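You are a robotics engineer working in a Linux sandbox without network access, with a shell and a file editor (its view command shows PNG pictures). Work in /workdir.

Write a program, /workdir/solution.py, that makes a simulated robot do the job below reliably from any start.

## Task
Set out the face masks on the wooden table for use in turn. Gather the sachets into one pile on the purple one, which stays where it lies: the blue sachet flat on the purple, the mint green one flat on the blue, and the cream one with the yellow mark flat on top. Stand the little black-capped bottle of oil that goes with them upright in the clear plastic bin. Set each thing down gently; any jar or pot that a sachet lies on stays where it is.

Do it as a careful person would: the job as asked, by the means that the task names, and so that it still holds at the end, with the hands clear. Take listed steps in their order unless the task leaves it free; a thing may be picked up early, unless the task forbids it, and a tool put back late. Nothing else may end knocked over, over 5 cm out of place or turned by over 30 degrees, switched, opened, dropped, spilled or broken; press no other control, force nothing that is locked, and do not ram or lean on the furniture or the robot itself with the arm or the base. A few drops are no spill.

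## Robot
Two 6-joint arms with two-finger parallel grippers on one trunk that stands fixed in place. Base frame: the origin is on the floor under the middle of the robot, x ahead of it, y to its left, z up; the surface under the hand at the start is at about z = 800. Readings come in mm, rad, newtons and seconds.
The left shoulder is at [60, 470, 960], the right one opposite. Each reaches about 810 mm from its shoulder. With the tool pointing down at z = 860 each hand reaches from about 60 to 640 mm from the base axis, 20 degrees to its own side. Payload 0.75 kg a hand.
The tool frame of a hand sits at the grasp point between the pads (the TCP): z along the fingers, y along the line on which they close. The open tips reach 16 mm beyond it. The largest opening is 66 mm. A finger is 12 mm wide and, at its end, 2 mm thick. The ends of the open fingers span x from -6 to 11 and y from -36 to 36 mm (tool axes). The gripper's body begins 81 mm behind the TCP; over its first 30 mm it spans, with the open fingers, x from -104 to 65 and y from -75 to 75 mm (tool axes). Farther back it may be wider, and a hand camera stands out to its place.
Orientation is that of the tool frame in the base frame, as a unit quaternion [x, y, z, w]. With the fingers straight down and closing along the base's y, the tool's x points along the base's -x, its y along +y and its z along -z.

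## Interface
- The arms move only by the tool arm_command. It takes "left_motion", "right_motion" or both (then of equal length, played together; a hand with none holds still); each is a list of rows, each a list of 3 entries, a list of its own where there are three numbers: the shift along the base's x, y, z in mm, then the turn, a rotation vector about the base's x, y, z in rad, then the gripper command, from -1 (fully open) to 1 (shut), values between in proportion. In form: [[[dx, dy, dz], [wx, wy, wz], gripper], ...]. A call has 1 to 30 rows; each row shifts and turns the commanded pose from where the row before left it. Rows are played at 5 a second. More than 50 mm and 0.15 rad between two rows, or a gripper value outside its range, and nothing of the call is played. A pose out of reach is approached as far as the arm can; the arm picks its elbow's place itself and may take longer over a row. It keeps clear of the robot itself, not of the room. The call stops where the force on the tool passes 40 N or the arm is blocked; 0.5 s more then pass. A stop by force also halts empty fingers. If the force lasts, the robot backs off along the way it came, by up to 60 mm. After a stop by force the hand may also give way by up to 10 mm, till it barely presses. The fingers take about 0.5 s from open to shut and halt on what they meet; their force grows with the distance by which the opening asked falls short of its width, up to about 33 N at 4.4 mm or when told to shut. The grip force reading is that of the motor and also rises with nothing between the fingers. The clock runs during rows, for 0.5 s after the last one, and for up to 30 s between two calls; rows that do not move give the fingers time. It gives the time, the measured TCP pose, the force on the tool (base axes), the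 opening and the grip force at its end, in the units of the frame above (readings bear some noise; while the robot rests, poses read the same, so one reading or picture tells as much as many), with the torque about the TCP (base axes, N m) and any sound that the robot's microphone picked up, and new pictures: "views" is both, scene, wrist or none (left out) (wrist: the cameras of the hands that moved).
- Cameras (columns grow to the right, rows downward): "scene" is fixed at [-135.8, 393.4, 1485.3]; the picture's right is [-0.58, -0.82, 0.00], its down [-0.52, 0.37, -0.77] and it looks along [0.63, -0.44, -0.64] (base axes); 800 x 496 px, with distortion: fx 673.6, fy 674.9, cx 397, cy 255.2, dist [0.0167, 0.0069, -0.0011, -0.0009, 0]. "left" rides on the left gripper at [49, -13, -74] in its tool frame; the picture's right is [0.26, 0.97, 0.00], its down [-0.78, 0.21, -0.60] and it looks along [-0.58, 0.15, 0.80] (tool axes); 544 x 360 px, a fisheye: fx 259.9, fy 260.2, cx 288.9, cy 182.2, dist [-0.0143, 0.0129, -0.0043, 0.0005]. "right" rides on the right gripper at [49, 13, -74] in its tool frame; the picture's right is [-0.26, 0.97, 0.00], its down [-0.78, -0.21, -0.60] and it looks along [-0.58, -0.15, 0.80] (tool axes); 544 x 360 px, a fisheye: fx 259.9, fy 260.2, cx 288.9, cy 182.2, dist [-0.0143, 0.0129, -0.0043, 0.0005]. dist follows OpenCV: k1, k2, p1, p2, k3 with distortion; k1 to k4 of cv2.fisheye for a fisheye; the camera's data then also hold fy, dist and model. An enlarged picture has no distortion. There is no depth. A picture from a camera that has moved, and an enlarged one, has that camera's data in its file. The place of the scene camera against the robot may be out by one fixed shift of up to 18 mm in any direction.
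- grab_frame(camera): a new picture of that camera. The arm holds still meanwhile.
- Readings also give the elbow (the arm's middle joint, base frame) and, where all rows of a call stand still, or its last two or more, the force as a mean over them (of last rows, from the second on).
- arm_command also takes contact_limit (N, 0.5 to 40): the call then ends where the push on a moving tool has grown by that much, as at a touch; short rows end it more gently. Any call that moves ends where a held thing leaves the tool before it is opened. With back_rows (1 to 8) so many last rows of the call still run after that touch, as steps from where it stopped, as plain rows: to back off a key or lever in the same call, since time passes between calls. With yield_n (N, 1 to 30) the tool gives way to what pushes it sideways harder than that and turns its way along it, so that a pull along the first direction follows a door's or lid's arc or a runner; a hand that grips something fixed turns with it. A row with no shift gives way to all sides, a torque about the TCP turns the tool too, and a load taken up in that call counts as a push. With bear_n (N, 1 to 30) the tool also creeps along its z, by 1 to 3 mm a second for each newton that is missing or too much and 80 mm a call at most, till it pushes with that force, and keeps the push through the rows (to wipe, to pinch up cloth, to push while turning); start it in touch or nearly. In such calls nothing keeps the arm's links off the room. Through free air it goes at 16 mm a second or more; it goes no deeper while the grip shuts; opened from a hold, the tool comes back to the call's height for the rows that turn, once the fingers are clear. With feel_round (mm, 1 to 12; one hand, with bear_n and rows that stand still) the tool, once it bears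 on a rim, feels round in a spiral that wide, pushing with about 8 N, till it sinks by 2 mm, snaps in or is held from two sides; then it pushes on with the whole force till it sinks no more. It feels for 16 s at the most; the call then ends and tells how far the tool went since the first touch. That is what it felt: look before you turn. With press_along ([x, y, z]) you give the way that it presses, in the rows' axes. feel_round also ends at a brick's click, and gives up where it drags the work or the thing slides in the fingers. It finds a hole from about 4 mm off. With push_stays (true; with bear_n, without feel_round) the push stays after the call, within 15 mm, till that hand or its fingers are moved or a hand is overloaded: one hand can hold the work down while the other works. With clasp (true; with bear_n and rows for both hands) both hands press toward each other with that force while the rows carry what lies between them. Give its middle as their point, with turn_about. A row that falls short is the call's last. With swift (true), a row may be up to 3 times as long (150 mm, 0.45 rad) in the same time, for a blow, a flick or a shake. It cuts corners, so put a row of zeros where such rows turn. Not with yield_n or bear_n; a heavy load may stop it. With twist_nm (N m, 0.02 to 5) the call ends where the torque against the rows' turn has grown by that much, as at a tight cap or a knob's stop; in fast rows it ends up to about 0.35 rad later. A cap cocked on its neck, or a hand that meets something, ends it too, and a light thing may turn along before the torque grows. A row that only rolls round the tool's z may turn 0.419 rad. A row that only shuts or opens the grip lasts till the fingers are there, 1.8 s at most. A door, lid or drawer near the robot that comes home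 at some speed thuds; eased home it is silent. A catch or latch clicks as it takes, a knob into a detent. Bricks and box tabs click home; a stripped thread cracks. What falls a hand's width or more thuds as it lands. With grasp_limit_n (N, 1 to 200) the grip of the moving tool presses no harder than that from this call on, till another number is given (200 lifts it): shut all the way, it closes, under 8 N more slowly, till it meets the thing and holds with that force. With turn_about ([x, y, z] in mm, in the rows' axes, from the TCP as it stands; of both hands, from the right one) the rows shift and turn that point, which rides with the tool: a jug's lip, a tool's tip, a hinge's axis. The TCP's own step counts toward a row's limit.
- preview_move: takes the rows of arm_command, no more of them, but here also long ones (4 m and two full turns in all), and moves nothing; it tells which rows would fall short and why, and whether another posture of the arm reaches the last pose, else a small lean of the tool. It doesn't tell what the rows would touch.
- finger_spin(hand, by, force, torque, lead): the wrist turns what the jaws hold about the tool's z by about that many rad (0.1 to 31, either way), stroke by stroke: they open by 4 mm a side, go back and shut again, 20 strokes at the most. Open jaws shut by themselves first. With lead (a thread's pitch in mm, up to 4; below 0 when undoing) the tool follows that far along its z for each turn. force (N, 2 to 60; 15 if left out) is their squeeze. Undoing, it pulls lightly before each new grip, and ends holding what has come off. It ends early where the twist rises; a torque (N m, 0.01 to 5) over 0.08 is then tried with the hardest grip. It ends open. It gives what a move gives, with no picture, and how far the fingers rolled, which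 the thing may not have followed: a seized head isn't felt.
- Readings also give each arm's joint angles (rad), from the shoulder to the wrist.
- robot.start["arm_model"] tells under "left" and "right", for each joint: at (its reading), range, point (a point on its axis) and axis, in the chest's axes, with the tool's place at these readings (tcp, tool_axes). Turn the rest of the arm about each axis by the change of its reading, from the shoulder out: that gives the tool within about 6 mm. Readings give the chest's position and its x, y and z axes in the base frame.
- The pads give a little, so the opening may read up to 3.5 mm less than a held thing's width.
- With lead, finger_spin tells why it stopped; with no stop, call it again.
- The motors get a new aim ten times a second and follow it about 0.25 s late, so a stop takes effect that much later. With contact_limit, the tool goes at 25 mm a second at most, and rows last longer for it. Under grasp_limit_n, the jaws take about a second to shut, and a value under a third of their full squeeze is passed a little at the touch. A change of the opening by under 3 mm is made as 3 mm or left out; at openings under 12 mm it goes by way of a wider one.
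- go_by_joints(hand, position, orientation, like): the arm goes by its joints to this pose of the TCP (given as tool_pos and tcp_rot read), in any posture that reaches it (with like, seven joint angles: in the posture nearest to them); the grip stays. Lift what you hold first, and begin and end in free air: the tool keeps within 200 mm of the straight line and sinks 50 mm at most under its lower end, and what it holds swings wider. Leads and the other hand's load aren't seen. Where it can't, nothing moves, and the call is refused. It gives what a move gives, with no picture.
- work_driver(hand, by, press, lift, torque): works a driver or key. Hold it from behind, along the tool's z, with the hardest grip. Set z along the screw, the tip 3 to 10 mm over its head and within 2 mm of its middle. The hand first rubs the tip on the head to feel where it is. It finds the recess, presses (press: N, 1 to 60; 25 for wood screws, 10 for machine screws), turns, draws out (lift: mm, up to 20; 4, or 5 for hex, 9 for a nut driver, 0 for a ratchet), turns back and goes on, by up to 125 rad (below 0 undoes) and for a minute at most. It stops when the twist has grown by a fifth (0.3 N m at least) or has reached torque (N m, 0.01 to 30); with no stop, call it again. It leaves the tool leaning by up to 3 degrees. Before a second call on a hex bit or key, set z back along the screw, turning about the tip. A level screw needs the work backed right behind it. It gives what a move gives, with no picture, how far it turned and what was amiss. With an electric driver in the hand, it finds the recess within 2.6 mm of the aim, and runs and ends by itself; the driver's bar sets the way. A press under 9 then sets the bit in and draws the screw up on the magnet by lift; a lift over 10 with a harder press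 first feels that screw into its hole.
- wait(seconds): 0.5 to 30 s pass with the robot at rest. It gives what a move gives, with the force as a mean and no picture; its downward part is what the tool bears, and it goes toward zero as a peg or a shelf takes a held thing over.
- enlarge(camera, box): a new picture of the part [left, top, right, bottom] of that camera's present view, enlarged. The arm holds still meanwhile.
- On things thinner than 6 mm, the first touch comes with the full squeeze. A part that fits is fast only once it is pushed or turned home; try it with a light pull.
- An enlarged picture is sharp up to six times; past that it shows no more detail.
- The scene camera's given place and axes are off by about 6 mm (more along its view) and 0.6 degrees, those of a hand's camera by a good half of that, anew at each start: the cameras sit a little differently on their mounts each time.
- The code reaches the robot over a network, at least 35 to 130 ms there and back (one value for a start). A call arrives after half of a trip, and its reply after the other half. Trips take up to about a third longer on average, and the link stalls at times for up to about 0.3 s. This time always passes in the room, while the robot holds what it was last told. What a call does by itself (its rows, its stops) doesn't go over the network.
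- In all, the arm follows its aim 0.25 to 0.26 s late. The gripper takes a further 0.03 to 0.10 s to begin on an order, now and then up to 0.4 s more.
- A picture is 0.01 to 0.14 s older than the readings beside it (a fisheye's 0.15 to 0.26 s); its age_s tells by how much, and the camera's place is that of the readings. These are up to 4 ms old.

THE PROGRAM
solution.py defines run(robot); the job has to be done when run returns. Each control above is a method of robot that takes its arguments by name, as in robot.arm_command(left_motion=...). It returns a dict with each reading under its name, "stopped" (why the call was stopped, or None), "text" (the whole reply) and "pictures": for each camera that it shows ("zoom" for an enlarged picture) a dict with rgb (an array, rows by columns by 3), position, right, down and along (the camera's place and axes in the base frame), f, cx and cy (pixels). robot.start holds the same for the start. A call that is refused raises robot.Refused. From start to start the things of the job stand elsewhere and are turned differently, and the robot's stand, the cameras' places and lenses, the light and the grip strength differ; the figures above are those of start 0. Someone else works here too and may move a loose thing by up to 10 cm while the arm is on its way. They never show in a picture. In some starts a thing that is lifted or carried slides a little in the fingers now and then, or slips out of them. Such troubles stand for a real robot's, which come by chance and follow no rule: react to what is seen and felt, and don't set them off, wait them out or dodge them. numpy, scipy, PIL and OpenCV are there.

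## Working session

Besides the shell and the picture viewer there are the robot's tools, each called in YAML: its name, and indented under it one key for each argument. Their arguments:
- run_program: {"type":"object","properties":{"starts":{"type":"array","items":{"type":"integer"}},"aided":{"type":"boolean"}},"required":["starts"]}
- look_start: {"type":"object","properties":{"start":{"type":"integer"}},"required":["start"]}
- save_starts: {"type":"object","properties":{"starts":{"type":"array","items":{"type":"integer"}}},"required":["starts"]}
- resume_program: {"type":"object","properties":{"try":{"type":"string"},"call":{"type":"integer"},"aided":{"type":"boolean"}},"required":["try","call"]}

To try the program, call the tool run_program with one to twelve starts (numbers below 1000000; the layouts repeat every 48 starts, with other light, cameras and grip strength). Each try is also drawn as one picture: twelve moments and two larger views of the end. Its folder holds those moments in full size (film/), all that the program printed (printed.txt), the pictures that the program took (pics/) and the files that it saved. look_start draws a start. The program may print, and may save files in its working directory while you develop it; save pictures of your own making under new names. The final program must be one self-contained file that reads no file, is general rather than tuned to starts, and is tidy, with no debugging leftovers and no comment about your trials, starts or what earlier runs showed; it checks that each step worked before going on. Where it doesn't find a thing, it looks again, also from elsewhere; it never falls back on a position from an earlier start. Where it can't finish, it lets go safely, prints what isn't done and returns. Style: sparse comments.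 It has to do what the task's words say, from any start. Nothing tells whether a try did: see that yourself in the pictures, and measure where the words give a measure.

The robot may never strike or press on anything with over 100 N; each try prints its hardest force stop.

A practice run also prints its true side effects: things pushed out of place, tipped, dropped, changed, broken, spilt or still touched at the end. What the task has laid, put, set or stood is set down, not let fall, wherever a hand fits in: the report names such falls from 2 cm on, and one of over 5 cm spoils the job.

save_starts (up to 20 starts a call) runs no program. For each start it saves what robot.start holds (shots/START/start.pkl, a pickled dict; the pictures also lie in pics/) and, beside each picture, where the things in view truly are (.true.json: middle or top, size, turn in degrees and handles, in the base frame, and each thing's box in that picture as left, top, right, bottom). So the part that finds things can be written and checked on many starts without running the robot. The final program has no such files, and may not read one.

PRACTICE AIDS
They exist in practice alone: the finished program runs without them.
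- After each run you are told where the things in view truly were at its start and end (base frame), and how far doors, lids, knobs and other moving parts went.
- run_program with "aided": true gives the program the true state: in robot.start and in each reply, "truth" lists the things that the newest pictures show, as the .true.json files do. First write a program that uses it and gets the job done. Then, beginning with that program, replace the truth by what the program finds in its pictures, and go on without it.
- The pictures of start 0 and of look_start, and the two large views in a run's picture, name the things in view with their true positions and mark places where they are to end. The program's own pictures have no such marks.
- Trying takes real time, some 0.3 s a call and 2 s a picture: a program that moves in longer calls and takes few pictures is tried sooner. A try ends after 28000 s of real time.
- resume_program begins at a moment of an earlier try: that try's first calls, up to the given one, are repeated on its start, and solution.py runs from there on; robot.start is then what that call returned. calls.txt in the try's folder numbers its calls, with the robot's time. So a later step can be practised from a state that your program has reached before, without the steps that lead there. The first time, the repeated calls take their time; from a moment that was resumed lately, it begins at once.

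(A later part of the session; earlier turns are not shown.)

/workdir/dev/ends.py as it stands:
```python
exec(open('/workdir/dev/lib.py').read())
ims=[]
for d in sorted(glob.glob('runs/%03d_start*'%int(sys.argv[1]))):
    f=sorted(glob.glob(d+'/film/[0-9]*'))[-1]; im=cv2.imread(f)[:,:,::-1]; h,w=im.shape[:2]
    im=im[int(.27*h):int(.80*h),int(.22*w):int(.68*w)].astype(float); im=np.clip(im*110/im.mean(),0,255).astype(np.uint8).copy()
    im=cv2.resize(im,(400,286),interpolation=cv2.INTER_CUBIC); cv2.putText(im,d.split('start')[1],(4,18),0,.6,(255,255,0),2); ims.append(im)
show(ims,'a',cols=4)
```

```bash
cd /workdir && md5sum solution.py dev/final_100.py && wc -l solution.py && python dev/ends.py 100 && ls
```

```text
70427b51a85d732b14bb7c9ff3ac1407  solution.py
70427b51a85d732b14bb7c9ff3ac1407  dev/final_100.py
1671 solution.py
__pycache__
dev
pics
runs
shots
solution.py
src
start0
tools
view
```

View /workdir/view/a.png

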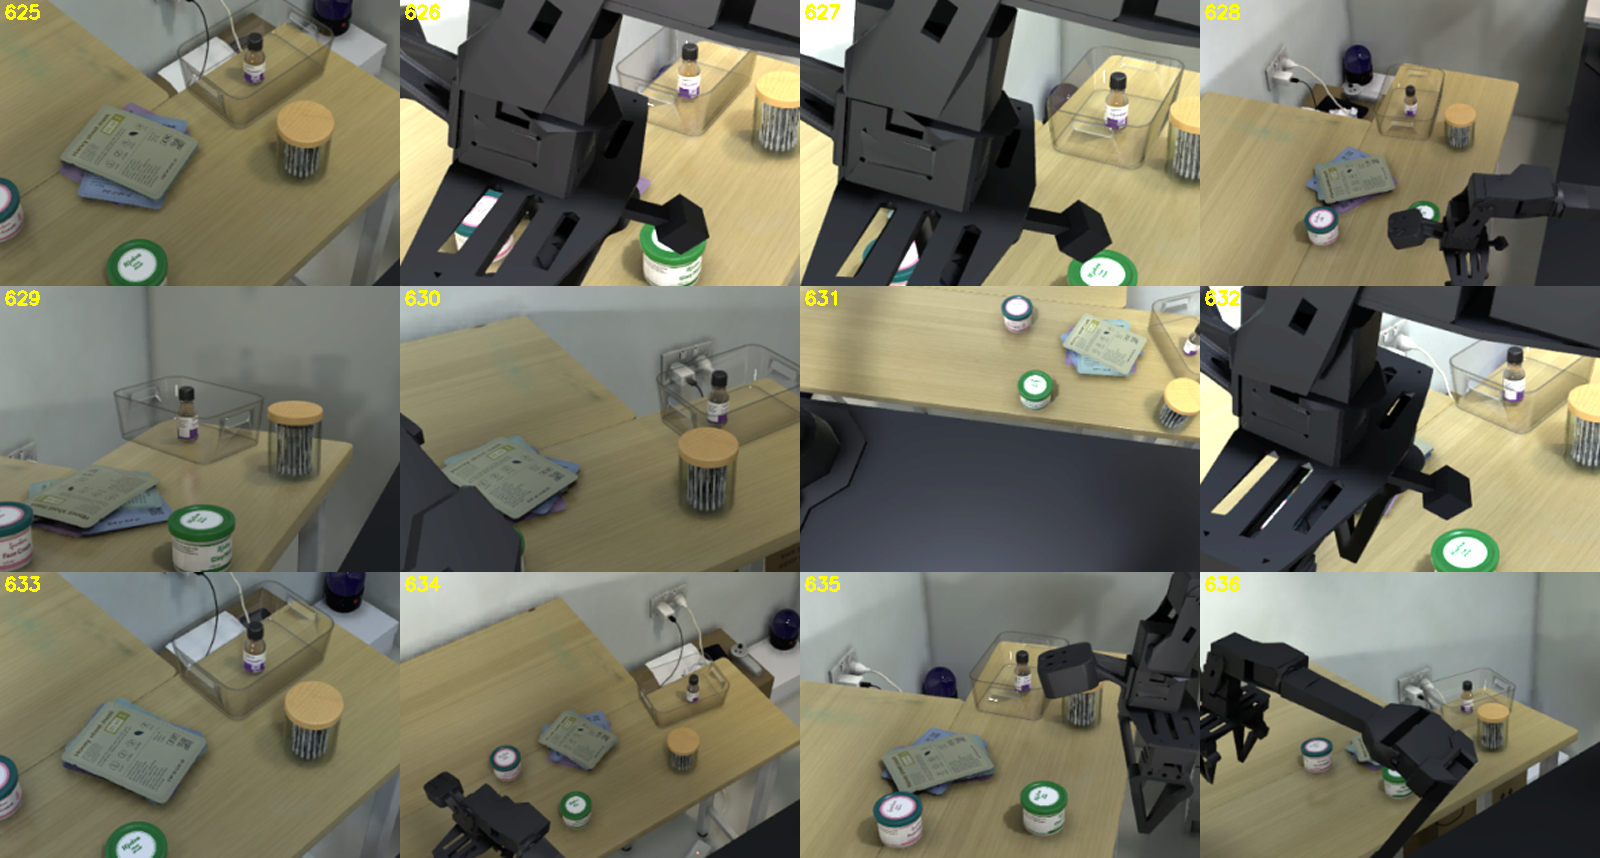

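```bash
cd /workdir && cat dev/ends.py && ls runs | tail -5 && ls runs/$(ls runs | tail -1)
```

```text
exec(open('/workdir/dev/lib.py').read())
ims=[]
for d in sorted(glob.glob('runs/%03d_start*'%int(sys.argv[1]))):
    f=sorted(glob.glob(d+'/film/[0-9]*'))[-1]; im=cv2.imread(f)[:,:,::-1]; h,w=im.shape[:2]
    im=im[int(.27*h):int(.80*h),int(.22*w):int(.68*w)].astype(float); im=np.clip(im*110/im.mean(),0,255).astype(np.uint8).copy()
    im=cv2.resize(im,(400,286),interpolation=cv2.INTER_CUBIC); cv2.putText(im,d.split('start')[1],(4,18),0,.6,(255,255,0),2); ims.append(im)
show(ims,'a',cols=4)
100_start632
100_start633
100_start634
100_start635
100_start636
calls.txt
film
film.png
pics
printed.txt
solution.py
```

```bash
cd /workdir && cat runs/100_start629/printed.txt; echo ------; cat runs/100_start634/printed.txt; echo -----; cat runs/100_start628/printed.txt; wc -l src/*.py
```

```text
Done: the sachets are piled and the bottle stands in the bin.
------
Setback: the fingers are not well round the bottle
Setback: the right arm stopped: stopped in row 3 (right hand): the force on the tool passed its limit at 40 N (the readings are from after the stop); the commanded pose is now the measured one
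Setback: the right arm stopped: stopped in row 3 (right hand): the held thing left the tool; the commanded pose is now the measured one
Done: the sachets are piled and the bottle stands in the bin.
-----
Done: the sachets are piled and the bottle stands in the bin.
  133 src/a_geom.py
  183 src/b_arm.py
  212 src/c_vision.py
   82 src/c_world.py
  113 src/c_x_search.py
  451 src/d_plan.py
  497 src/e_job.py
 1671 total
```

run_program:
  starts: [637,638,639,640,641,642,643,644,645,646,647,648]

```text
start 637: the program ran to its end; ended at 332 s after 182 calls; force stops 0; side effects: none; picture: runs/101_start637/film.png
truly, at the start (base frame, mm): oil dropper bottle middle [400.0, 119.0, 840.0], turned -90.0 degrees; clear organiser bin top [520.0, -184.0, 803.0], turned 168.0 degrees; face mask sachet middle [370.0, -21.0, 897.0], turned -90.0 degrees; face mask sachet middle [553.0, 44.0, 802.0], turned -28.0 degrees; face mask sachet middle [580.0, 329.0, 855.0], turned -90.0 degrees; face mask sachet middle [380.0, 259.0, 855.0], turned -90.0 degrees; lid middle [400.0, 119.0, 874.0], turned -90.0 degrees; cotton bud pot middle [370.0, -21.0, 847.0], turned -90.0 degrees; clay mask jar middle [380.0, 259.0, 825.0], turned -90.0 degrees; clear organiser bin middle [520.0, -184.0, 837.0], turned 168.0 degrees
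truly, at the end (base frame, mm): oil dropper bottle middle [527.0, -160.0, 843.0], turned -73.0 degrees; clear organiser bin top [520.0, -184.0, 803.0], turned 168.0 degrees; face mask sachet middle [553.0, 48.0, 807.0]; face mask sachet middle [553.0, 44.0, 802.0], turned -28.0 degrees; face mask sachet middle [549.0, 47.0, 811.0]; face mask sachet middle [551.0, 48.0, 815.0]; lid middle [380.0, 259.0, 848.0], turned -90.0 degrees; clay mask jar middle [380.0, 259.0, 825.0], turned -90.0 degrees; lid middle [580.0, 329.0, 848.0], turned -90.0 degrees
Done: the sachets are piled and the bottle stands in the bin.

start 638: the program ran to its end; ended at 342 s after 191 calls; force stops 0; side effects: none; picture: runs/101_start638/film.png
truly, at the start (base frame, mm): oil dropper bottle middle [400.0, 82.0, 840.0], turned -90.0 degrees; clear organiser bin top [516.0, -106.0, 803.0], turned -14.0 degrees; face mask sachet middle [370.0, -58.0, 897.0], turned -90.0 degrees; face mask sachet middle [556.0, 114.0, 802.0], turned 30.0 degrees; face mask sachet middle [580.0, 292.0, 855.0], turned -90.0 degrees; face mask sachet middle [380.0, 222.0, 855.0], turned -90.0 degrees; cotton bud pot middle [370.0, -58.0, 847.0], turned -90.0 degrees; lid middle [400.0, 82.0, 874.0], turned -90.0 degrees; clear organiser bin middle [516.0, -106.0, 837.0], turned -14.0 degrees; clay mask jar middle [380.0, 222.0, 825.0], turned -90.0 degrees
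truly, at the end (base frame, mm): oil dropper bottle middle [517.0, -107.0, 843.0], turned -80.0 degrees; clear organiser bin top [516.0, -107.0, 803.0], turned -14.0 degrees; face mask sachet middle [561.0, 105.0, 807.0]; face mask sachet middle [554.0, 113.0, 802.0], turned 30.0 degrees; face mask sachet middle [562.0, 108.0, 810.0]; face mask sachet middle [560.0, 106.0, 814.0]; lid middle [380.0, 221.0, 848.0], turned -90.0 degrees; clay mask jar middle [380.0, 221.0, 825.0], turned -90.0 degrees
truly, parts that move: dial turns from 0 (shut) to 355 (open) degrees: 0 at the start, 0 to 0 on the way, 0 at the end
Done: the sachets are piled and the bottle stands in the bin.

start 639: the program ran to its end; ended at 304 s after 174 calls; force stops 0; side effects: none; picture: runs/101_start639/film.png
truly, at the start (base frame, mm): oil dropper bottle middle [350.0, 25.0, 840.0], turned -90.0 degrees; clear organiser bin top [397.0, -276.0, 803.0], turned 81.0 degrees; face mask sachet middle [320.0, -115.0, 897.0], turned -90.0 degrees; face mask sachet middle [524.0, 36.0, 802.0], turned -69.0 degrees; face mask sachet middle [530.0, 235.0, 855.0], turned -90.0 degrees; face mask sachet middle [330.0, 165.0, 855.0], turned -90.0 degrees; cotton bud pot middle [320.0, -115.0, 847.0], turned -90.0 degrees; lid middle [350.0, 25.0, 874.0], turned -90.0 degrees; clear organiser bin middle [397.0, -276.0, 837.0], turned 81.0 degrees; clay mask jar middle [330.0, 165.0, 825.0], turned -90.0 degrees; face cream jar middle [530.0, 235.0, 825.0], turned -90.0 degrees
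truly, at the end (base frame, mm): oil dropper bottle middle [403.0, -282.0, 843.0], turned -90.0 degrees; clear organiser bin top [404.0, -283.0, 803.0], turned 81.0 degrees; face mask sachet middle [521.0, 25.0, 807.0]; face mask sachet middle [524.0, 36.0, 802.0], turned -69.0 degrees; face mask sachet middle [521.0, 34.0, 811.0]; face mask sachet middle [523.0, 41.0, 815.0]; lid middle [403.0, -282.0, 877.0], turned -90.0 degrees; clear organiser bin middle [404.0, -283.0, 837.0], turned 81.0 degrees
Done: the sachets are piled and the bottle stands in the bin.

start 640: the program ran to its end; ended at 314 s after 174 calls; force stops 0; side effects: none; picture: runs/101_start640/film.png
truly, at the start (base frame, mm): oil dropper bottle middle [400.0, 70.0, 840.0], turned -90.0 degrees; clear organiser bin top [505.0, -180.0, 803.0], turned -177.0 degrees; face mask sachet middle [370.0, -70.0, 897.0], turned -90.0 degrees; face mask sachet middle [561.0, 46.0, 802.0], turned 44.0 degrees; face mask sachet middle [580.0, 280.0, 855.0], turned -90.0 degrees; face mask sachet middle [380.0, 210.0, 855.0], turned -90.0 degrees; cotton bud pot middle [370.0, -70.0, 847.0], turned -90.0 degrees; lid middle [400.0, 70.0, 874.0], turned -90.0 degrees; clay mask jar middle [380.0, 210.0, 825.0], turned -90.0 degrees; clear organiser bin middle [505.0, -180.0, 837.0], turned -177.0 degrees; face cream jar middle [580.0, 280.0, 825.0], turned -90.0 degrees
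truly, at the end (base frame, mm): oil dropper bottle middle [509.0, -159.0, 843.0], turned -58.0 degrees; clear organiser bin top [505.0, -180.0, 803.0], turned -177.0 degrees; face mask sachet middle [562.0, 42.0, 807.0]; face mask sachet middle [561.0, 46.0, 802.0], turned 44.0 degrees; face mask sachet middle [561.0, 43.0, 811.0]; face mask sachet middle [559.0, 42.0, 815.0]; lid middle [380.0, 210.0, 848.0], turned -90.0 degrees; clay mask jar middle [380.0, 210.0, 825.0], turned -90.0 degrees; dial middle [-50.0, -720.0, 868.0], turned to 0.0 degrees (shut 0.0, open 355.0)
truly, parts that move: dial turns from 0 (shut) to 355 (open) degrees: 0 at the start, 0 to 0 on the way, 0 at the end
Done: the sachets are piled and the bottle stands in the bin.

start 641: the program ran to its end; ended at 399 s after 208 calls; force stops 0; side effects: none; picture: runs/101_start641/film.png
truly, at the start (base frame, mm): oil dropper bottle middle [350.0, -28.0, 840.0], turned -90.0 degrees; clear organiser bin top [480.0, -218.0, 803.0], turned 0.0 degrees; face mask sachet middle [320.0, -168.0, 897.0], turned -90.0 degrees; face mask sachet middle [536.0, 50.0, 802.0], turned 170.0 degrees; face mask sachet middle [530.0, 182.0, 855.0], turned -90.0 degrees; face mask sachet middle [330.0, 112.0, 855.0], turned -90.0 degrees; clay mask jar middle [330.0, 112.0, 825.0], turned -90.0 degrees; lid middle [350.0, -28.0, 874.0], turned -90.0 degrees; cotton bud pot middle [320.0, -168.0, 847.0], turned -90.0 degrees; clear organiser bin middle [480.0, -218.0, 837.0], turned 0.0 degrees
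truly, at the end (base frame, mm): oil dropper bottle middle [487.0, -222.0, 843.0], turned -130.0 degrees; clear organiser bin top [480.0, -224.0, 803.0], turned 0.0 degrees; face mask sachet middle [540.0, 35.0, 807.0]; face mask sachet middle [537.0, 50.0, 802.0], turned 170.0 degrees; face mask sachet middle [531.0, 44.0, 811.0]; face mask sachet middle [533.0, 48.0, 815.0]; lid middle [487.0, -222.0, 877.0], turned -130.0 degrees
Done: the sachets are piled and the bottle stands in the bin.

start 642: the program ran to its end; ended at 320 s after 181 calls; force stops 0; side effects: none; picture: runs/101_start642/film.png
truly, at the start (base frame, mm): oil dropper bottle middle [400.0, 103.0, 840.0], turned -90.0 degrees; clear organiser bin top [527.0, -132.0, 803.0], turned -164.0 degrees; face mask sachet middle [370.0, -37.0, 897.0], turned -90.0 degrees; face mask sachet middle [607.0, 97.0, 802.0], turned -87.0 degrees; face mask sachet middle [580.0, 313.0, 855.0], turned -90.0 degrees; face mask sachet middle [380.0, 243.0, 855.0], turned -90.0 degrees; cotton bud pot middle [370.0, -37.0, 847.0], turned -90.0 degrees; lid middle [400.0, 103.0, 874.0], turned -90.0 degrees; clear organiser bin middle [527.0, -132.0, 837.0], turned -164.0 degrees; clay mask jar middle [380.0, 243.0, 825.0], turned -90.0 degrees; face cream jar middle [580.0, 313.0, 825.0], turned -90.0 degrees
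truly, at the end (base frame, mm): oil dropper bottle middle [531.0, -133.0, 843.0], turned -128.0 degrees; clear organiser bin top [527.0, -132.0, 803.0], turned -164.0 degrees; face mask sachet middle [611.0, 86.0, 807.0]; face mask sachet middle [607.0, 97.0, 802.0], turned -87.0 degrees; face mask sachet middle [606.0, 86.0, 811.0]; face mask sachet middle [603.0, 92.0, 815.0]; lid middle [380.0, 242.0, 848.0], turned -90.0 degrees; clay mask jar middle [380.0, 242.0, 825.0], turned -90.0 degrees; lid middle [580.0, 311.0, 848.0], turned -90.0 degrees
Done: the sachets are piled and the bottle stands in the bin.

start 643: the program ran to its end; ended at 345 s after 196 calls; force stops 0; side effects: none; picture: runs/101_start643/film.png
truly, at the start (base frame, mm): oil dropper bottle middle [308.0, -60.0, 840.0], turned -90.0 degrees; clear organiser bin top [433.0, -241.0, 803.0], turned -5.0 degrees; face mask sachet middle [278.0, -200.0, 897.0], turned -90.0 degrees; face mask sachet middle [565.0, -23.0, 802.0], turned -54.0 degrees; face mask sachet middle [488.0, 150.0, 855.0], turned -90.0 degrees; face mask sachet middle [288.0, 80.0, 855.0], turned -90.0 degrees; clay mask jar middle [288.0, 80.0, 825.0], turned -90.0 degrees; cotton bud pot middle [278.0, -200.0, 847.0], turned -90.0 degrees; lid middle [308.0, -60.0, 874.0], turned -90.0 degrees; face cream jar middle [488.0, 150.0, 825.0], turned -90.0 degrees; clear organiser bin middle [433.0, -241.0, 837.0], turned -5.0 degrees
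truly, at the end (base frame, mm): oil dropper bottle middle [433.0, -240.0, 843.0], turned -123.0 degrees; clear organiser bin top [433.0, -241.0, 803.0], turned -5.0 degrees; face mask sachet middle [562.0, -27.0, 807.0]; face mask sachet middle [565.0, -23.0, 802.0], turned -54.0 degrees; face mask sachet middle [555.0, -23.0, 811.0]; face mask sachet middle [552.0, -27.0, 815.0]; lid middle [433.0, -240.0, 877.0], turned -123.0 degrees; cotton bud pot middle [278.0, -200.0, 847.0], turned -90.0 degrees; clear organiser bin middle [433.0, -241.0, 837.0], turned -5.0 degrees
Done: the sachets are piled and the bottle stands in the bin.

start 644: the program ran to its end; ended at 352 s after 195 calls; force stops 0; side effects: none; picture: runs/101_start644/film.png
truly, at the start (base frame, mm): oil dropper bottle middle [344.0, -10.0, 840.0], turned -90.0 degrees; clear organiser bin top [506.0, -200.0, 803.0], turned 69.0 degrees; face mask sachet middle [314.0, -150.0, 897.0], turned -90.0 degrees; face mask sachet middle [546.0, 29.0, 802.0], turned -33.0 degrees; face mask sachet middle [524.0, 200.0, 855.0], turned -90.0 degrees; face mask sachet middle [324.0, 130.0, 855.0], turned -90.0 degrees; cotton bud pot middle [314.0, -150.0, 847.0], turned -90.0 degrees; lid middle [344.0, -10.0, 874.0], turned -90.0 degrees; clear organiser bin middle [506.0, -200.0, 837.0], turned 69.0 degrees; clay mask jar middle [324.0, 130.0, 825.0], turned -90.0 degrees; face cream jar middle [524.0, 200.0, 825.0], turned -90.0 degrees
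truly, at the end (base frame, mm): oil dropper bottle middle [513.0, -203.0, 843.0], turned -102.0 degrees; clear organiser bin top [509.0, -205.0, 803.0], turned 68.0 degrees; face mask sachet middle [550.0, 28.0, 807.0]; face mask sachet middle [546.0, 29.0, 802.0], turned -33.0 degrees; face mask sachet middle [559.0, 30.0, 811.0]; face mask sachet middle [547.0, 29.0, 815.0]
Done: the sachets are piled and the bottle stands in the bin.

start 645: the program ran to its end; ended at 319 s after 176 calls; force stops 0; side effects: none; picture: runs/101_start645/film.png
truly, at the start (base frame, mm): oil dropper bottle middle [400.0, 69.0, 840.0], turned -90.0 degrees; clear organiser bin top [527.0, -109.0, 803.0], turned 2.0 degrees; face mask sachet middle [370.0, -71.0, 897.0], turned -90.0 degrees; face mask sachet middle [536.0, 114.0, 802.0], turned 62.0 degrees; face mask sachet middle [580.0, 279.0, 855.0], turned -90.0 degrees; face mask sachet middle [380.0, 209.0, 855.0], turned -90.0 degrees; cotton bud pot middle [370.0, -71.0, 847.0], turned -90.0 degrees; lid middle [400.0, 69.0, 874.0], turned -90.0 degrees; clear organiser bin middle [527.0, -109.0, 837.0], turned 2.0 degrees; clay mask jar middle [380.0, 209.0, 825.0], turned -90.0 degrees; face cream jar middle [580.0, 279.0, 825.0], turned -90.0 degrees
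truly, at the end (base frame, mm): oil dropper bottle middle [529.0, -105.0, 843.0], turned -140.0 degrees; clear organiser bin top [527.0, -109.0, 803.0], turned 2.0 degrees; face mask sachet middle [535.0, 129.0, 807.0]; face mask sachet middle [536.0, 114.0, 802.0], turned 62.0 degrees; face mask sachet middle [552.0, 118.0, 811.0]; face mask sachet middle [538.0, 119.0, 815.0]; lid middle [380.0, 209.0, 848.0], turned -90.0 degrees
Done: the sachets are piled and the bottle stands in the bin.

start 646: the program ran to its end; ended at 332 s after 187 calls; force stops 0; side effects: none; picture: runs/101_start646/film.png
truly, at the start (base frame, mm): oil dropper bottle middle [336.0, -10.0, 840.0], turned -90.0 degrees; clear organiser bin top [517.0, -173.0, 803.0], turned 11.0 degrees; face mask sachet middle [306.0, -150.0, 897.0], turned -90.0 degrees; face mask sachet middle [575.0, 52.0, 802.0], turned -58.0 degrees; face mask sachet middle [516.0, 200.0, 855.0], turned -90.0 degrees; face mask sachet middle [316.0, 130.0, 855.0], turned -90.0 degrees; lid middle [336.0, -10.0, 874.0], turned -90.0 degrees; cotton bud pot middle [306.0, -150.0, 847.0], turned -90.0 degrees; clay mask jar middle [316.0, 130.0, 825.0], turned -90.0 degrees; clear organiser bin middle [517.0, -173.0, 837.0], turned 11.0 degrees
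truly, at the end (base frame, mm): oil dropper bottle middle [522.0, -168.0, 843.0], turned -128.0 degrees; clear organiser bin top [517.0, -173.0, 803.0], turned 11.0 degrees; face mask sachet middle [577.0, 42.0, 807.0]; face mask sachet middle [575.0, 52.0, 802.0], turned -58.0 degrees; face mask sachet middle [567.0, 56.0, 811.0]; face mask sachet middle [572.0, 60.0, 815.0]; dial middle [-50.0, -720.0, 868.0], turned to 0.0 degrees (shut 0.0, open 355.0)
truly, parts that move: dial turns from 0 (shut) to 355 (open) degrees: 0 at the start, 0 to 0 on the way, 0 at the end
Done: the sachets are piled and the bottle stands in the bin.

start 647: the program ran to its end; ended at 369 s after 193 calls; force stops 0; side effects: face mask sachet was let fall 3 cm into its place; picture: runs/101_start647/film.png
truly, at the start (base frame, mm): oil dropper bottle middle [348.0, -10.0, 840.0], turned -90.0 degrees; clear organiser bin top [519.0, -202.0, 803.0], turned 160.0 degrees; face mask sachet middle [318.0, -150.0, 897.0], turned -90.0 degrees; face mask sachet middle [577.0, 31.0, 802.0], turned -48.0 degrees; face mask sachet middle [528.0, 200.0, 855.0], turned -90.0 degrees; face mask sachet middle [328.0, 130.0, 855.0], turned -90.0 degrees; cotton bud pot middle [318.0, -150.0, 847.0], turned -90.0 degrees; lid middle [348.0, -10.0, 874.0], turned -90.0 degrees; clay mask jar middle [328.0, 130.0, 825.0], turned -90.0 degrees; face cream jar middle [528.0, 200.0, 825.0], turned -90.0 degrees; clear organiser bin middle [519.0, -202.0, 837.0], turned 160.0 degrees
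truly, at the end (base frame, mm): oil dropper bottle middle [521.0, -194.0, 843.0], turned -146.0 degrees; clear organiser bin top [518.0, -194.0, 803.0], turned 160.0 degrees; face mask sachet middle [574.0, 25.0, 807.0]; face mask sachet middle [577.0, 31.0, 802.0], turned -48.0 degrees; face mask sachet middle [547.0, 56.0, 810.0]; face mask sachet middle [559.0, 43.0, 814.0]
Setback: the blue sachet is not where it was
Done: the sachets are piled and the bottle stands in the bin.

start 648: the program ran to its end; ended at 321 s after 182 calls; force stops 0; side effects: none; picture: runs/101_start648/film.png
truly, at the start (base frame, mm): oil dropper bottle middle [350.0, 19.0, 840.0], turned -90.0 degrees; face mask sachet middle [320.0, -121.0, 897.0], turned -90.0 degrees; face mask sachet middle [551.0, 80.0, 802.0], turned 62.0 degrees; face mask sachet middle [530.0, 229.0, 855.0], turned -90.0 degrees; face mask sachet middle [330.0, 159.0, 855.0], turned -90.0 degrees; cotton bud pot middle [320.0, -121.0, 847.0], turned -90.0 degrees; lid middle [350.0, 19.0, 874.0], turned -90.0 degrees; clay mask jar middle [330.0, 159.0, 825.0], turned -90.0 degrees; clear organiser bin middle [468.0, -307.0, 837.0], turned -83.0 degrees
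truly, at the end (base frame, mm): oil dropper bottle middle [467.0, -306.0, 843.0], turned -68.0 degrees; clear organiser bin top [468.0, -307.0, 803.0], turned -83.0 degrees; face mask sachet middle [536.0, 74.0, 807.0]; face mask sachet middle [551.0, 80.0, 802.0], turned 62.0 degrees; face mask sachet middle [533.0, 81.0, 811.0]; face mask sachet middle [544.0, 78.0, 815.0]; lid middle [467.0, -306.0, 877.0], turned -68.0 degrees; clear organiser bin middle [468.0, -307.0, 837.0], turned -83.0 degrees
Done: the sachets are piled and the bottle stands in the bin.
```

View /workdir/runs/101_start647/film.png

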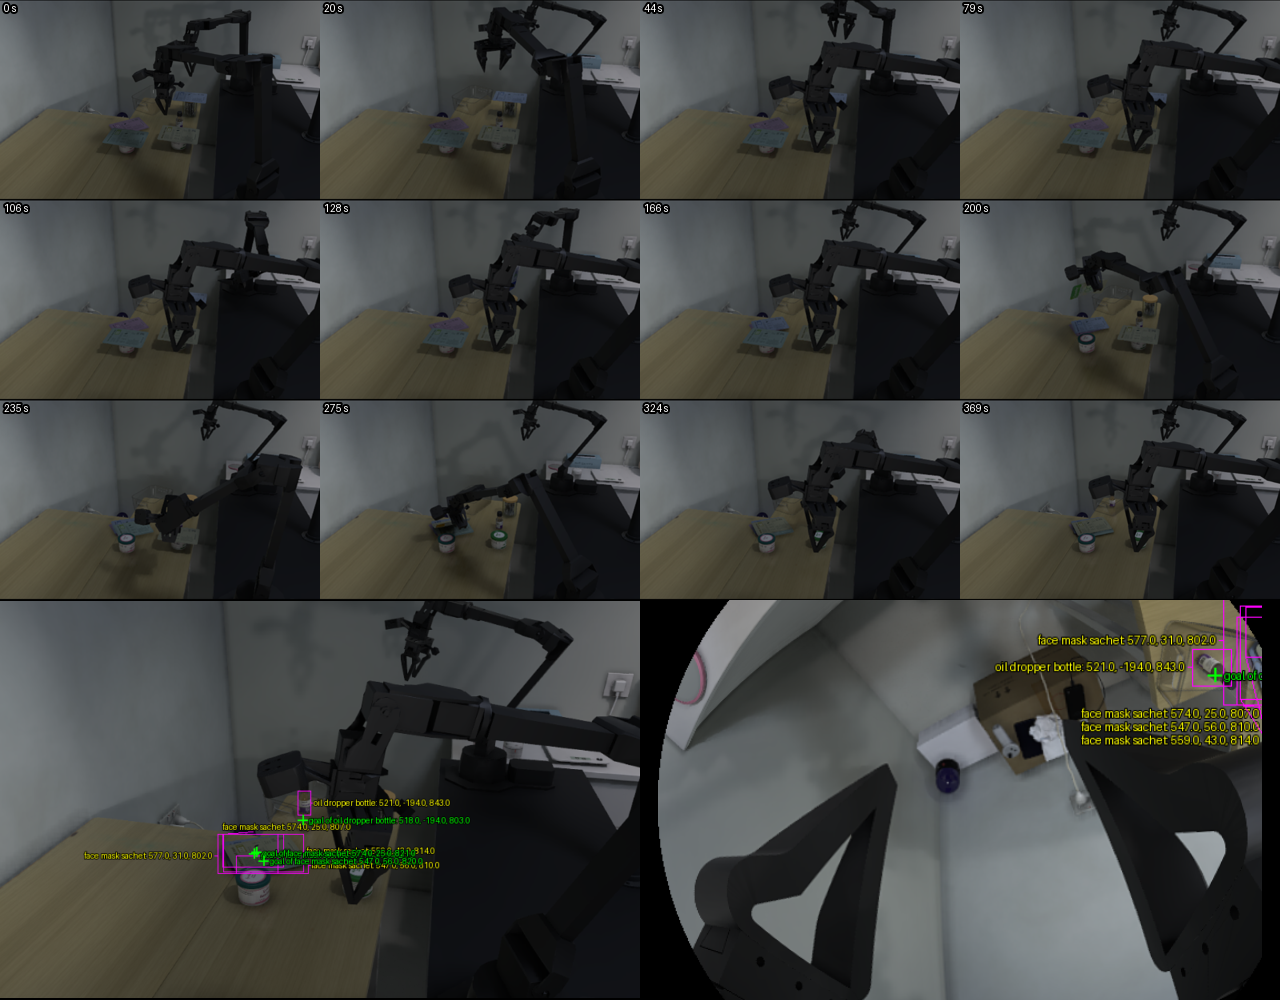

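```bash
cd /workdir && cat src/e_job.py
```

```text
# ---------------------------------------------------------------- the job

OVERVIEW = ((400, 220), (570, 170), (420, -10), (380, -150), (510, -170))
WIDER = ((300, 80), (640, 20), (330, 340), (560, 350), (330, -280), (720, 200), (450, 480), (470, -320))
TRIES, KEPT_SHOTS = 6, 12
RAISED, JUT = TABLE + 30, 22.


class Job:
    def __init__(self, robot):
        self.world, self.shots = World(), deque(maxlen=KEPT_SHOTS)
        self.hints, self.sightings = {}, {name: [] for name in ORDER}
        self.stands, self.piled, self.pushes = {}, ['purple'], 0
        self.arms = {side: Arm(robot, side) for side in SHOULDER}
        self.out, self.load, self.stop, self.failed = set(SHOULDER), None, None, []
        self.bottling = self.bin_checked = False
        self.failures = Trouble, robot.Refused

    def solids(self, without=None):
        world = self.world
        solids = [PLATFORM] + [stand for name, stand in self.stands.items() if name != without]
        for name, place in world.sachets.items():
            if name != without and (name not in self.piled or without == 'bottle'):
                solids += [slab(place), stand_under(place)]
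        if 'bottle' in world.known and without != 'bottle':
            solids.append(cylinder(world['bottle'], BOTTLE_RADIUS, BOTTLE_HEIGHT))
        if 'bin' in world.known:
            solids.append(Solid(world['bin'], BIN, 16., without == 'bottle'))
        return solids

    def park(self, side):
        rest = waypoint([290, 540 * OUTWARD[side], 1090], 15 * DEG * OUTWARD[side], 80 * DEG, 66)
        self.arms[side].swing(inverse(side, *poses(Hold(side, 0), rest))[0], 66, self.solids())
        self.out.discard(side)

    def use(self, side):
        for other in self.out - {side}:
            self.park(other)
        self.out.add(side)
        return self.arms[side]

    def begin(self, hold, point):
        """Brings an empty hand to the raised first point of a way."""
        arm = self.use(hold.side)
        arm.swing(arm.solve(hold, point[None])[0], point[5], self.solids())
        return arm

    def convey(self, point):
        """Brings the laden hand to a raised point."""
        hold = self.load.hold
        arm = self.arms[hold.side]
        arm.slack[:] = 0
        if not arm.anchored:
            arm.anchor()
        arm.go(hold, carry(hold, arm.point(hold), opened(point, arm.opening), self.solids())[1], 20)
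        if self.bottle_lost():
            raise Trouble('the bottle has left the fingers')
        return arm

    def bottle_lost(self):
        arm = self.arms[self.load.hold.side] if isinstance(self.load, Reach) else None
        return bool(arm) and arm.read('finger_force') < 2 and arm.read('width') < CLASP + 1

    # ---- looking

    def identify(self, shot, name):
        """Looks for a sachet all over a picture. A part of its outline leaves its height in doubt till seen again."""
        layer, slack = self.piled.index(name) if name in self.piled else 0, shot.slack
        heights = TABLE + SACHET[2] + np.array([2 * SACHET[2] * layer, *STAND_HEIGHTS * (name != 'purple')])
        for score, place in search_sachet(shot, name, heights, self.world.sachets):
            low = name in self.piled and place[2] < RAISED
            doubt = [30, 30, .5 if low else 20, .4]
            if score < .25:
                return
            self.hints[name] = max(self.hints.get(name, (0,)), (score, *place[:3]))
            trial = self.world.copy()
            trial.put(name, place, doubt)
            fitting = trial.update(shot, list(trial.sachets))[name]
            found, sides, sure = trial[name], by_side(np.isin(np.arange(len(EDGE)), fitting)) > .25, False
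            if score > .45 and abs(found[2] - place[2]) < 10 and len(fitting) >= 45 and sides.sum() >= 3:
                again = any(norm((eye - shot.eye)[:2]) > 100 and norm((old - found)[:3]) < 10
                            for eye, old in self.sightings[name])
                sure = again or (low or sides.all()) and shot.spill(name, trial.sachets) < .52
                self.sightings[name].append((shot.eye, found))
            shot.slack = slack
            shot.calibrate(self.world[shot.side])
            if sure:
                self.world.put(name, found, doubt)
                return

    def forget(self, name):
        self.hints[name], self.sightings[name] = (.3, *self.world[name][:3]), []
        self.world.known.discard(name)

    def misses(self, shot, name, sachets, fitting, least):
        """Whether a picture shows a sachet not to be at its place, which a held one might merely hide."""
        poor = fitting < least * max(shot.open_edge(name, sachets), 36)
        if self.load:
            return poor and shot.share(shot.wood(), name, sachets) > .15
        return poor or shot.tint(name, sachets) < .35

    def look(self, arm, watch=None, least=.4, seek=()):
        """Takes a picture into the estimate. A watched sachet may have shifted, and is forgotten if it has gone."""
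        shot = arm.shoot()
        shot.calibrate(self.world[arm.side])
        if isinstance(self.load, Grasp):
            point = arm.point(self.load.hold)
            blank(shot.clear, shot.pixels(sheet_points(self.load, point[None], droop(point[4:5]))), 12)
        self.world.aim(shot)
        for name in seek:
            if name not in self.world.known:
                self.identify(shot, name)
        worlds = [self.world.copy()]
        if watch:
            worlds.append(self.world.copy())
            worlds[1].put(watch, self.world[watch], [15, 15, 3, .2])
        fits, first = [], shot.slack
        for world in worlds:
            shot.slack = first
            shot.calibrate(world[arm.side])
            fits.append((len(world.update(shot, list(world.sachets)).get(watch, ())), shot.slack))
        moved = fits[-1][0] > 1.15 * fits[0][0] + 6
        world, (fitting, shot.slack) = worlds[moved], fits[moved]
        shot.calibrate(world[arm.side])
        if watch and self.misses(shot, watch, world.sachets, fitting, least):
            self.forget(watch)
            return False
        self.world, arm.offsets, arm.slack = world, world[arm.side][:6], shot.slack[:3].copy()
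        self.shots.append(shot)
        return True

    def view(self, target, distance=340., choice=0, **options):
        """Looks at a point with the handiest camera, or with the laden hand's from somewhere above."""
        if self.load:
            hold, spot = self.load.hold, target[:2] + 60 * level(2.4 * choice)[:2]
            here, ahead = self.arms[hold.side].point(hold), bearing(hold.side, spot)
            points = [np.r_[spot - 40 * level(heading)[:2], here[2], heading, here[4:]]
                      for heading in ahead + np.arange(-2, 3) * .7]
            cost, way = min((carry(hold, here, point, self.solids()) for point in points), key=lambda way: way[0])
            if np.isfinite(cost):
                self.look(self.convey(way[-1]), **options)
            return
        views = [(cost + 3 * (side not in self.out), side, joints)
                 for side in SHOULDER for cost, side, joints in viewpoints(side, np.array(target, float), distance)]
        if views:
            _, side, joints = sorted(views, key=lambda view: view[0])[choice % len(views)]
            arm = self.use(side)
            arm.swing(joints - arm.offsets, 66, self.solids())
            self.look(arm, **options)

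    def calibrated(self, shots):
        for shot in shots:
            shot.calibrate(self.world[shot.side])
        return shots

    def recent(self, count):
        return self.calibrated(list(self.shots)[-count:])

    def find_sachet(self, name):
        spots = iter(OVERVIEW + WIDER)
        for attempt in range(18):
            if name in self.world.known:
                return self.world[name]
            hint = self.hints.pop(name, None)
            if hint and attempt % 4 < 3:
                self.view(hint[1:], 380, 3 * (attempt % 4) + attempt // 4, seek=[name])
            else:
                self.view([*next(spots, OVERVIEW[0]), TABLE + 30], 400, seek=[name])
        raise Trouble(f'the {name} sachet is not to be seen')

    def check_sachet(self, name):
        if name in self.world.known:
            self.view(self.world[name][:3], 300, watch=name)
        return self.find_sachet(name)

    def spot_bottle(self, guess, least):
        """Tells whether the newest picture has the bottle about at a place, and notes where."""
        search = search_lying if lying(guess) else search_standing
        score, place = search(self.recent(1), self.world, around(guess, 16))
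        if score > least:
            # The flatter the line of sight to the cap, the less it tells about the distance.
            sight = place[:3] + UP * BOTTLE_HEIGHT * (not lying(place)) - self.shots[-1].eye
            ahead, doubt = level(np.arctan2(sight[1], sight[0])), max(1 - 2 * (sight[2] / norm(sight)) ** 2, 0)
            place[:3] -= ahead * doubt * ((place - guess)[:3] @ ahead)
            self.world.put_beside('bottle', place)
        else:
            self.world.known.discard('bottle')
        return score > least

    def guess_bottle(self, count, allowed):
        finds = [search(self.recent(count), self.world, allowed) for search in (search_standing, search_lying)]
        return max(finds, key=lambda find: find[0])

    def find_bottle(self):
        """Looks at the bottle's place, then round about; it takes several views to tell standing from fallen."""
        guess, untried = self.world['bottle'], self.world.table > 0
        near = [guess[:2]] * 2 + [guess[:2] + 60 * level(2.1 * step)[:2] for step in range(3)]
        for attempt, spot in enumerate([*near, *OVERVIEW, *WIDER[:4]]):
            if 'bottle' not in self.world.known:
                self.view([*spot, TABLE + 50], 400, attempt)
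                score, guess = self.guess_bottle(1, untried)
                if score < .5:
                    continue
                untried &= ~around(guess, 30)
                for step in range(3):
                    self.view([*(guess[:3] + 60 * level(2.1 * step))[:2], TABLE + 50], 380, step)
                score, guess = self.guess_bottle(3, around(guess, 120))
                if score < .4:
                    continue
            self.view([*guess[:2], TABLE + 70], 300, attempt)
            if self.spot_bottle(guess, .58):
                return self.world['bottle']
        raise Trouble('the bottle is not to be seen')

    def find_bin(self):
        """Looks at the bin from three places at a time till it shows twice in the same place."""
        for attempt in range(4):
            for step, offset in enumerate(([0, 0, 0], [45, 45, 0], [0, -60, 0])):
                self.view(self.world['bin'][:3] + offset, 300, 2 * attempt + step)
            last = self.world['bin']
            place = search_bin(self.recent(3), self.world.sachets, around(last, 140))[1]
            self.world.put_beside('bin', place)
            if norm((place - last)[:2]) < 14 and abs(wrap(place[3] - last[3], np.pi)) < 8 * DEG:
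                return
        raise Trouble('the bin is not to be made out')

    def survey(self):
        self.use('left')
        for spot in OVERVIEW:
            self.view([*spot, TABLE + 30], 400, seek=ORDER)
        overview = self.recent(len(OVERVIEW))
        for name in ORDER:
            with suppress(Trouble):
                self.find_sachet(name)
        shots = self.calibrated(overview + [shot for shot in self.shots if shot not in overview])
        self.world.table = tabletop(shots, self.world.sachets)
        self.world.put_beside('bottle', search_standing(shots, self.world)[1])
        self.world.put_beside('bin', search_bin(shots, self.world.sachets, self.world.table > 0)[1])

    # ---- the sachets

    def pile(self):
        """Where the pile takes the next sachet: between the middles of its lowest and its uppermost one."""
        first, last = self.world[self.piled[0]], self.world[self.piled[-1]]
        return np.r_[(first[:2] + last[:2]) / 2, TABLE + SACHET[2] * (2 * len(self.piled) - 1), first[3]]

    def pick(self, name, grasp):
        def way():
            return grasp_way(grasp, self.world[name])

        arm, hold = self.begin(grasp.hold, way()[0]), grasp.hold
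        for step, least in enumerate((.4, .25)):
            if not self.look(arm, name, least):
                raise Trouble(f'the {name} sachet is not where it was')
            arm.go(hold, way()[step:step + 2], exact=step > 0)
        self.look(arm)
        place = self.world[name]
        take, draw = grasp_way(grasp, place), draw_way(grasp, place)
        self.stands.setdefault(name, stand_under(place))
        self.forget(name)
        arm.go(hold, take[2:4], 8, exact=True)
        arm.go(hold, take[3:6], 4)
        if grasp.draw:
            arm.pinch()
            arm.go(hold, draw[:2], 4)
            arm.go(hold, draw[1:5], 4, exact=True)
            arm.go(hold, draw[4:], 4)
        arm.pinch()
        self.load = grasp
        arm.go(hold, opened(take[5:], PINCH))
        self.look(arm)
        if self.shots[-1].tint(name, {name: place}) > .65:
            self.load = None
            raise Trouble(f'the {name} sachet has stayed on its stand')

    def withdraw(self, last):
        """Opens the fingers and draws them out from under the laid sachet."""
        hold, self.load = self.load.hold, None
        arm, away = self.arms[hold.side], release_way(hold, last)
        arm.go(hold, away[:2], 6)
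        arm.go(hold, away[1:3], 5)
        arm.go(hold, away[2:], 15)

    def lay(self, name, lay, least):
        def way():
            return lay_way(grasp, lay, self.pile())[0]

        def look():
            seen, change = self.look(arm, self.piled[-1], least), self.pile() - planned
            if not seen or norm(change[:2]) > 12 or abs(change[3]) > 6 * DEG:
                raise Trouble('the pile is not where it was')

        grasp, planned = self.load, self.pile()
        arm = self.convey(way()[0])
        look()
        arm.go(grasp.hold, way()[:2])
        look()
        down = way()[1:]
        arm.go(grasp.hold, down, 8, exact=True)
        laid = self.pile() + np.r_[lay.offset + 2 * SACHET[2] * UP, lay.turn - grasp.angle]
        self.world.put(name, laid, [12, 12, 1, .15])
        self.piled.append(name)
        self.withdraw(down[-1])

    def fetch(self, name):
        place, solids = self.world[name], self.solids(name)
        stand = self.stands.get(name, stand_under(place))
        grasp, lay = plan_sachet(place, stand.place, self.pile(), solids, solids + [stand], self.failed)
        self.failed.append(grasp)
        self.pick(name, grasp)
        self.lay(name, lay, .45)

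    def square(self, name):
        """Pushes the first sachet home by its edge if it juts out far; a later one would drag others along."""
        def way():
            return push_way(push, self.world[name])

        while len(self.piled) == 2 and self.pushes < 2:
            place, base = self.world[name], self.world['purple']
            push = norm((place - base)[:2]) > JUT and plan_push(place, base, self.solids())
            if not push:
                return
            self.pushes += 1
            arm = self.begin(push.hold, way()[0])
            if not self.look(arm, name, .25) or norm((self.world[name] - place)[:2]) > 8:
                raise Trouble(f'the {name} sachet is not where it was')
            arm.go(push.hold, way()[:2], exact=True)
            self.look(arm)
            path = way()
            self.world.put(name, push.outcome, [12, 12, 1, .15])
            arm.go(push.hold, path[1:3], 6, exact=True)
            arm.go(push.hold, path[2:5], 4)
            arm.go(push.hold, path[4:], 10)
            self.check_sachet(name)

    def stack(self, name):
        if name not in self.piled:
            self.find_sachet(self.piled[-1])
            if self.load:
                self.lay(name, plan_lay(self.load, self.pile(), self.solids()), 0)
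            elif self.find_sachet(name)[2] > RAISED:
                self.fetch(name)
            else:
                self.piled.append(name)
        if self.check_sachet(name)[2] > RAISED:
            self.piled.pop()
            raise Trouble(f'the {name} sachet is still on its stand')
        self.square(name)
        if not lies_within(self.world[name], self.world[self.piled[-2]], SACHET):
            raise Trouble(f'the {name} sachet lies off the pile')

    # ---- the bottle

    def bin_floor(self):
        return self.world['bin'] + [0, 0, BIN_FLOOR - BIN[2], 0]

    def take_bottle(self, reach):
        arm, hold = self.begin(reach.hold, bottle_way(reach, self.world['bottle'], True)[0]), reach.hold
        for step in range(2):
            self.look(arm)
            if not self.spot_bottle(self.world['bottle'], .38):
                raise Trouble('the bottle is not where it was')
            arm.go(hold, bottle_way(reach, self.world['bottle'], True)[step:step + 2], 8, exact=True)
        arm.grip(2 * BOTTLE_RADIUS + 6)
        arm.grip(CLASP)
        arm.pause()
        if arm.read('finger_force') < 4 or not CLASP + 1 < arm.read('width') < CLASP + 4.5:
            self.world.known.discard('bottle')
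            raise Trouble('the fingers are not well round the bottle')
        self.load = reach
        arm.go(hold, opened(bottle_way(reach, self.world['bottle'])[::-1], CLASP), 10)

    def put_bottle(self, stop):
        """Sets the bottle down at a stop, or without one in the bin; by touch, as it may have slid in the fingers."""
        goal, offsets = (self.bin_floor(), IN_THE_BIN) if stop is None else (stop, ON_THE_SPOT)
        hold, reach = self.load.hold, plan_put(self.load, goal, offsets, self.solids('bottle'))
        way = opened(bottle_way(reach, goal), CLASP)
        arm = self.convey(way[0])
        self.look(arm)
        if stop is None and not self.bin_checked:
            self.bin_checked = True
            if norm((search_bin(self.recent(1), self.world.sachets, around(goal, 140))[1] - goal)[:2]) > 16:
                self.find_bin()
                return self.put_bottle(stop)
        arm.go(hold, way[:2], 8)
        if arm.lower(hold, way[2]) > 58 or self.bottle_lost():
            raise Trouble('the bottle found no footing')
        self.world.put_beside('bottle', np.r_[placed(goal, reach.offset), goal[3]])
        self.load = None
        arm.release()

    def stand_bottle(self):
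        self.bottling, self.bin_checked = True, False
        self.find_bin()
        if self.load:
            self.put_bottle(self.stop)
        for leg in range(5):
            foot, goal, solids = self.find_bottle(), self.bin_floor(), self.solids('bottle')
            if not lying(foot) and lies_within(foot, goal, BIN - BOTTLE_RADIUS):
                return
            ways = [(*plan_bottle(foot, goal, IN_THE_BIN, solids, self.failed), None)]
            if ways[0][0] > 22 + 12 * leg:
                spots = bare_table(self.recent(KEPT_SHOTS), self.world.sachets, 78)
                ways.append(plan_relay(foot, goal, spots, solids, self.failed))
            _, reach, self.stop = min(ways, key=lambda way: way[0])
            if reach is None:
                raise Trouble('there is no way to take the bottle to the bin')
            self.failed.append(reach)
            self.take_bottle(reach)
            self.failed.pop()
            self.put_bottle(self.stop)
        raise Trouble('the bottle has not come to stand in the bin')

    # ---- setbacks

    def back_off(self):
        if self.bottle_lost():
            self.world.put_beside('bottle', np.r_[self.arms[self.load.hold.side].true_pose()[0][:2], TABLE, 0])
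            self.world.known.discard('bottle')
            self.load = None
        for side in self.out:
            arm = self.arms[side]
            tcp, axes = arm.true_pose()
            height = carry_height(self.load) if isinstance(self.load, Grasp) else TABLE + 190
            if tcp[2] < height - 20:
                with suppress(*self.failures):
                    if not self.load and self.bottling:
                        arm.grip(WIDE, 6)
                    elif not self.load:
                        arm.grip(max(arm.opening, 14))
                        arm.shift(-70 * axes[:, 2], 6)
                    arm.shift((height + 15 - arm.true_pose()[0][2]) * UP, 10)

    def lay_aside(self):
        """Lays the held sachet where the pile last lay, or else on the bare table."""
        grasp, solids = self.load, self.solids()
        here = self.arms[grasp.hold.side].point(grasp.hold)
        spots = bare_table(self.recent(KEPT_SHOTS), self.world.sachets, 150)
        spots = spots[np.argsort(norm(spots - here[:3]))[:160:8]]
        for place in [self.pile(), *(np.r_[spot + SACHET[2] * UP, 0] for spot in spots)]:
            with suppress(Trouble):
                way = lay_way(grasp, plan_lay(grasp, place, solids), place)[0]
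                self.convey(way[0]).go(grasp.hold, way, 8)
                return self.withdraw(way[-1])

    def let_go(self):
        """Sets down what is held at a safe place, or else on the spot."""
        load, hold = self.load, self.load.hold
        arm = self.arms[hold.side]
        with suppress(*self.failures):
            if isinstance(load, Grasp):
                self.lay_aside()
            else:
                self.put_bottle(self.world['bottle'])
        if self.load:
            self.load = None
            with suppress(*self.failures):
                here, height = arm.point(hold), sum(spans(load.angle)[1:]) if isinstance(load, Grasp) else 15
                arm.lower(hold, shifted(here, (TABLE + height - here[2]) * UP))
            with suppress(*self.failures):
                arm.release()

    def attempt(self, step, *arguments):
        """Tries a step a few times, and tells whether it was done."""
        self.failed = []
        for _ in range(TRIES):
            try:
                step(*arguments)
                return True
            except self.failures as trouble:
                print('Setback:', trouble)
                self.back_off()
        if self.load:
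            self.let_go()
        return False

    def do(self):
        """Returns what is left undone."""
        undone, ready = [], self.attempt(self.survey)
        for name in ORDER[1:]:
            if undone or not (ready and self.attempt(self.stack, name)):
                undone.append(f'the {name} sachet is not on the pile')
        if not (ready and self.attempt(self.stand_bottle)):
            undone.append('the bottle does not stand in the bin')
        for side in list(self.out):
            self.attempt(self.park, side)
        return undone


def run(robot):
    undone = Job(robot).do()
    if undone:
        print('Not done:', '; '.join(undone))
    else:
        print('Done: the sachets are piled and the bottle stands in the bin.')
```

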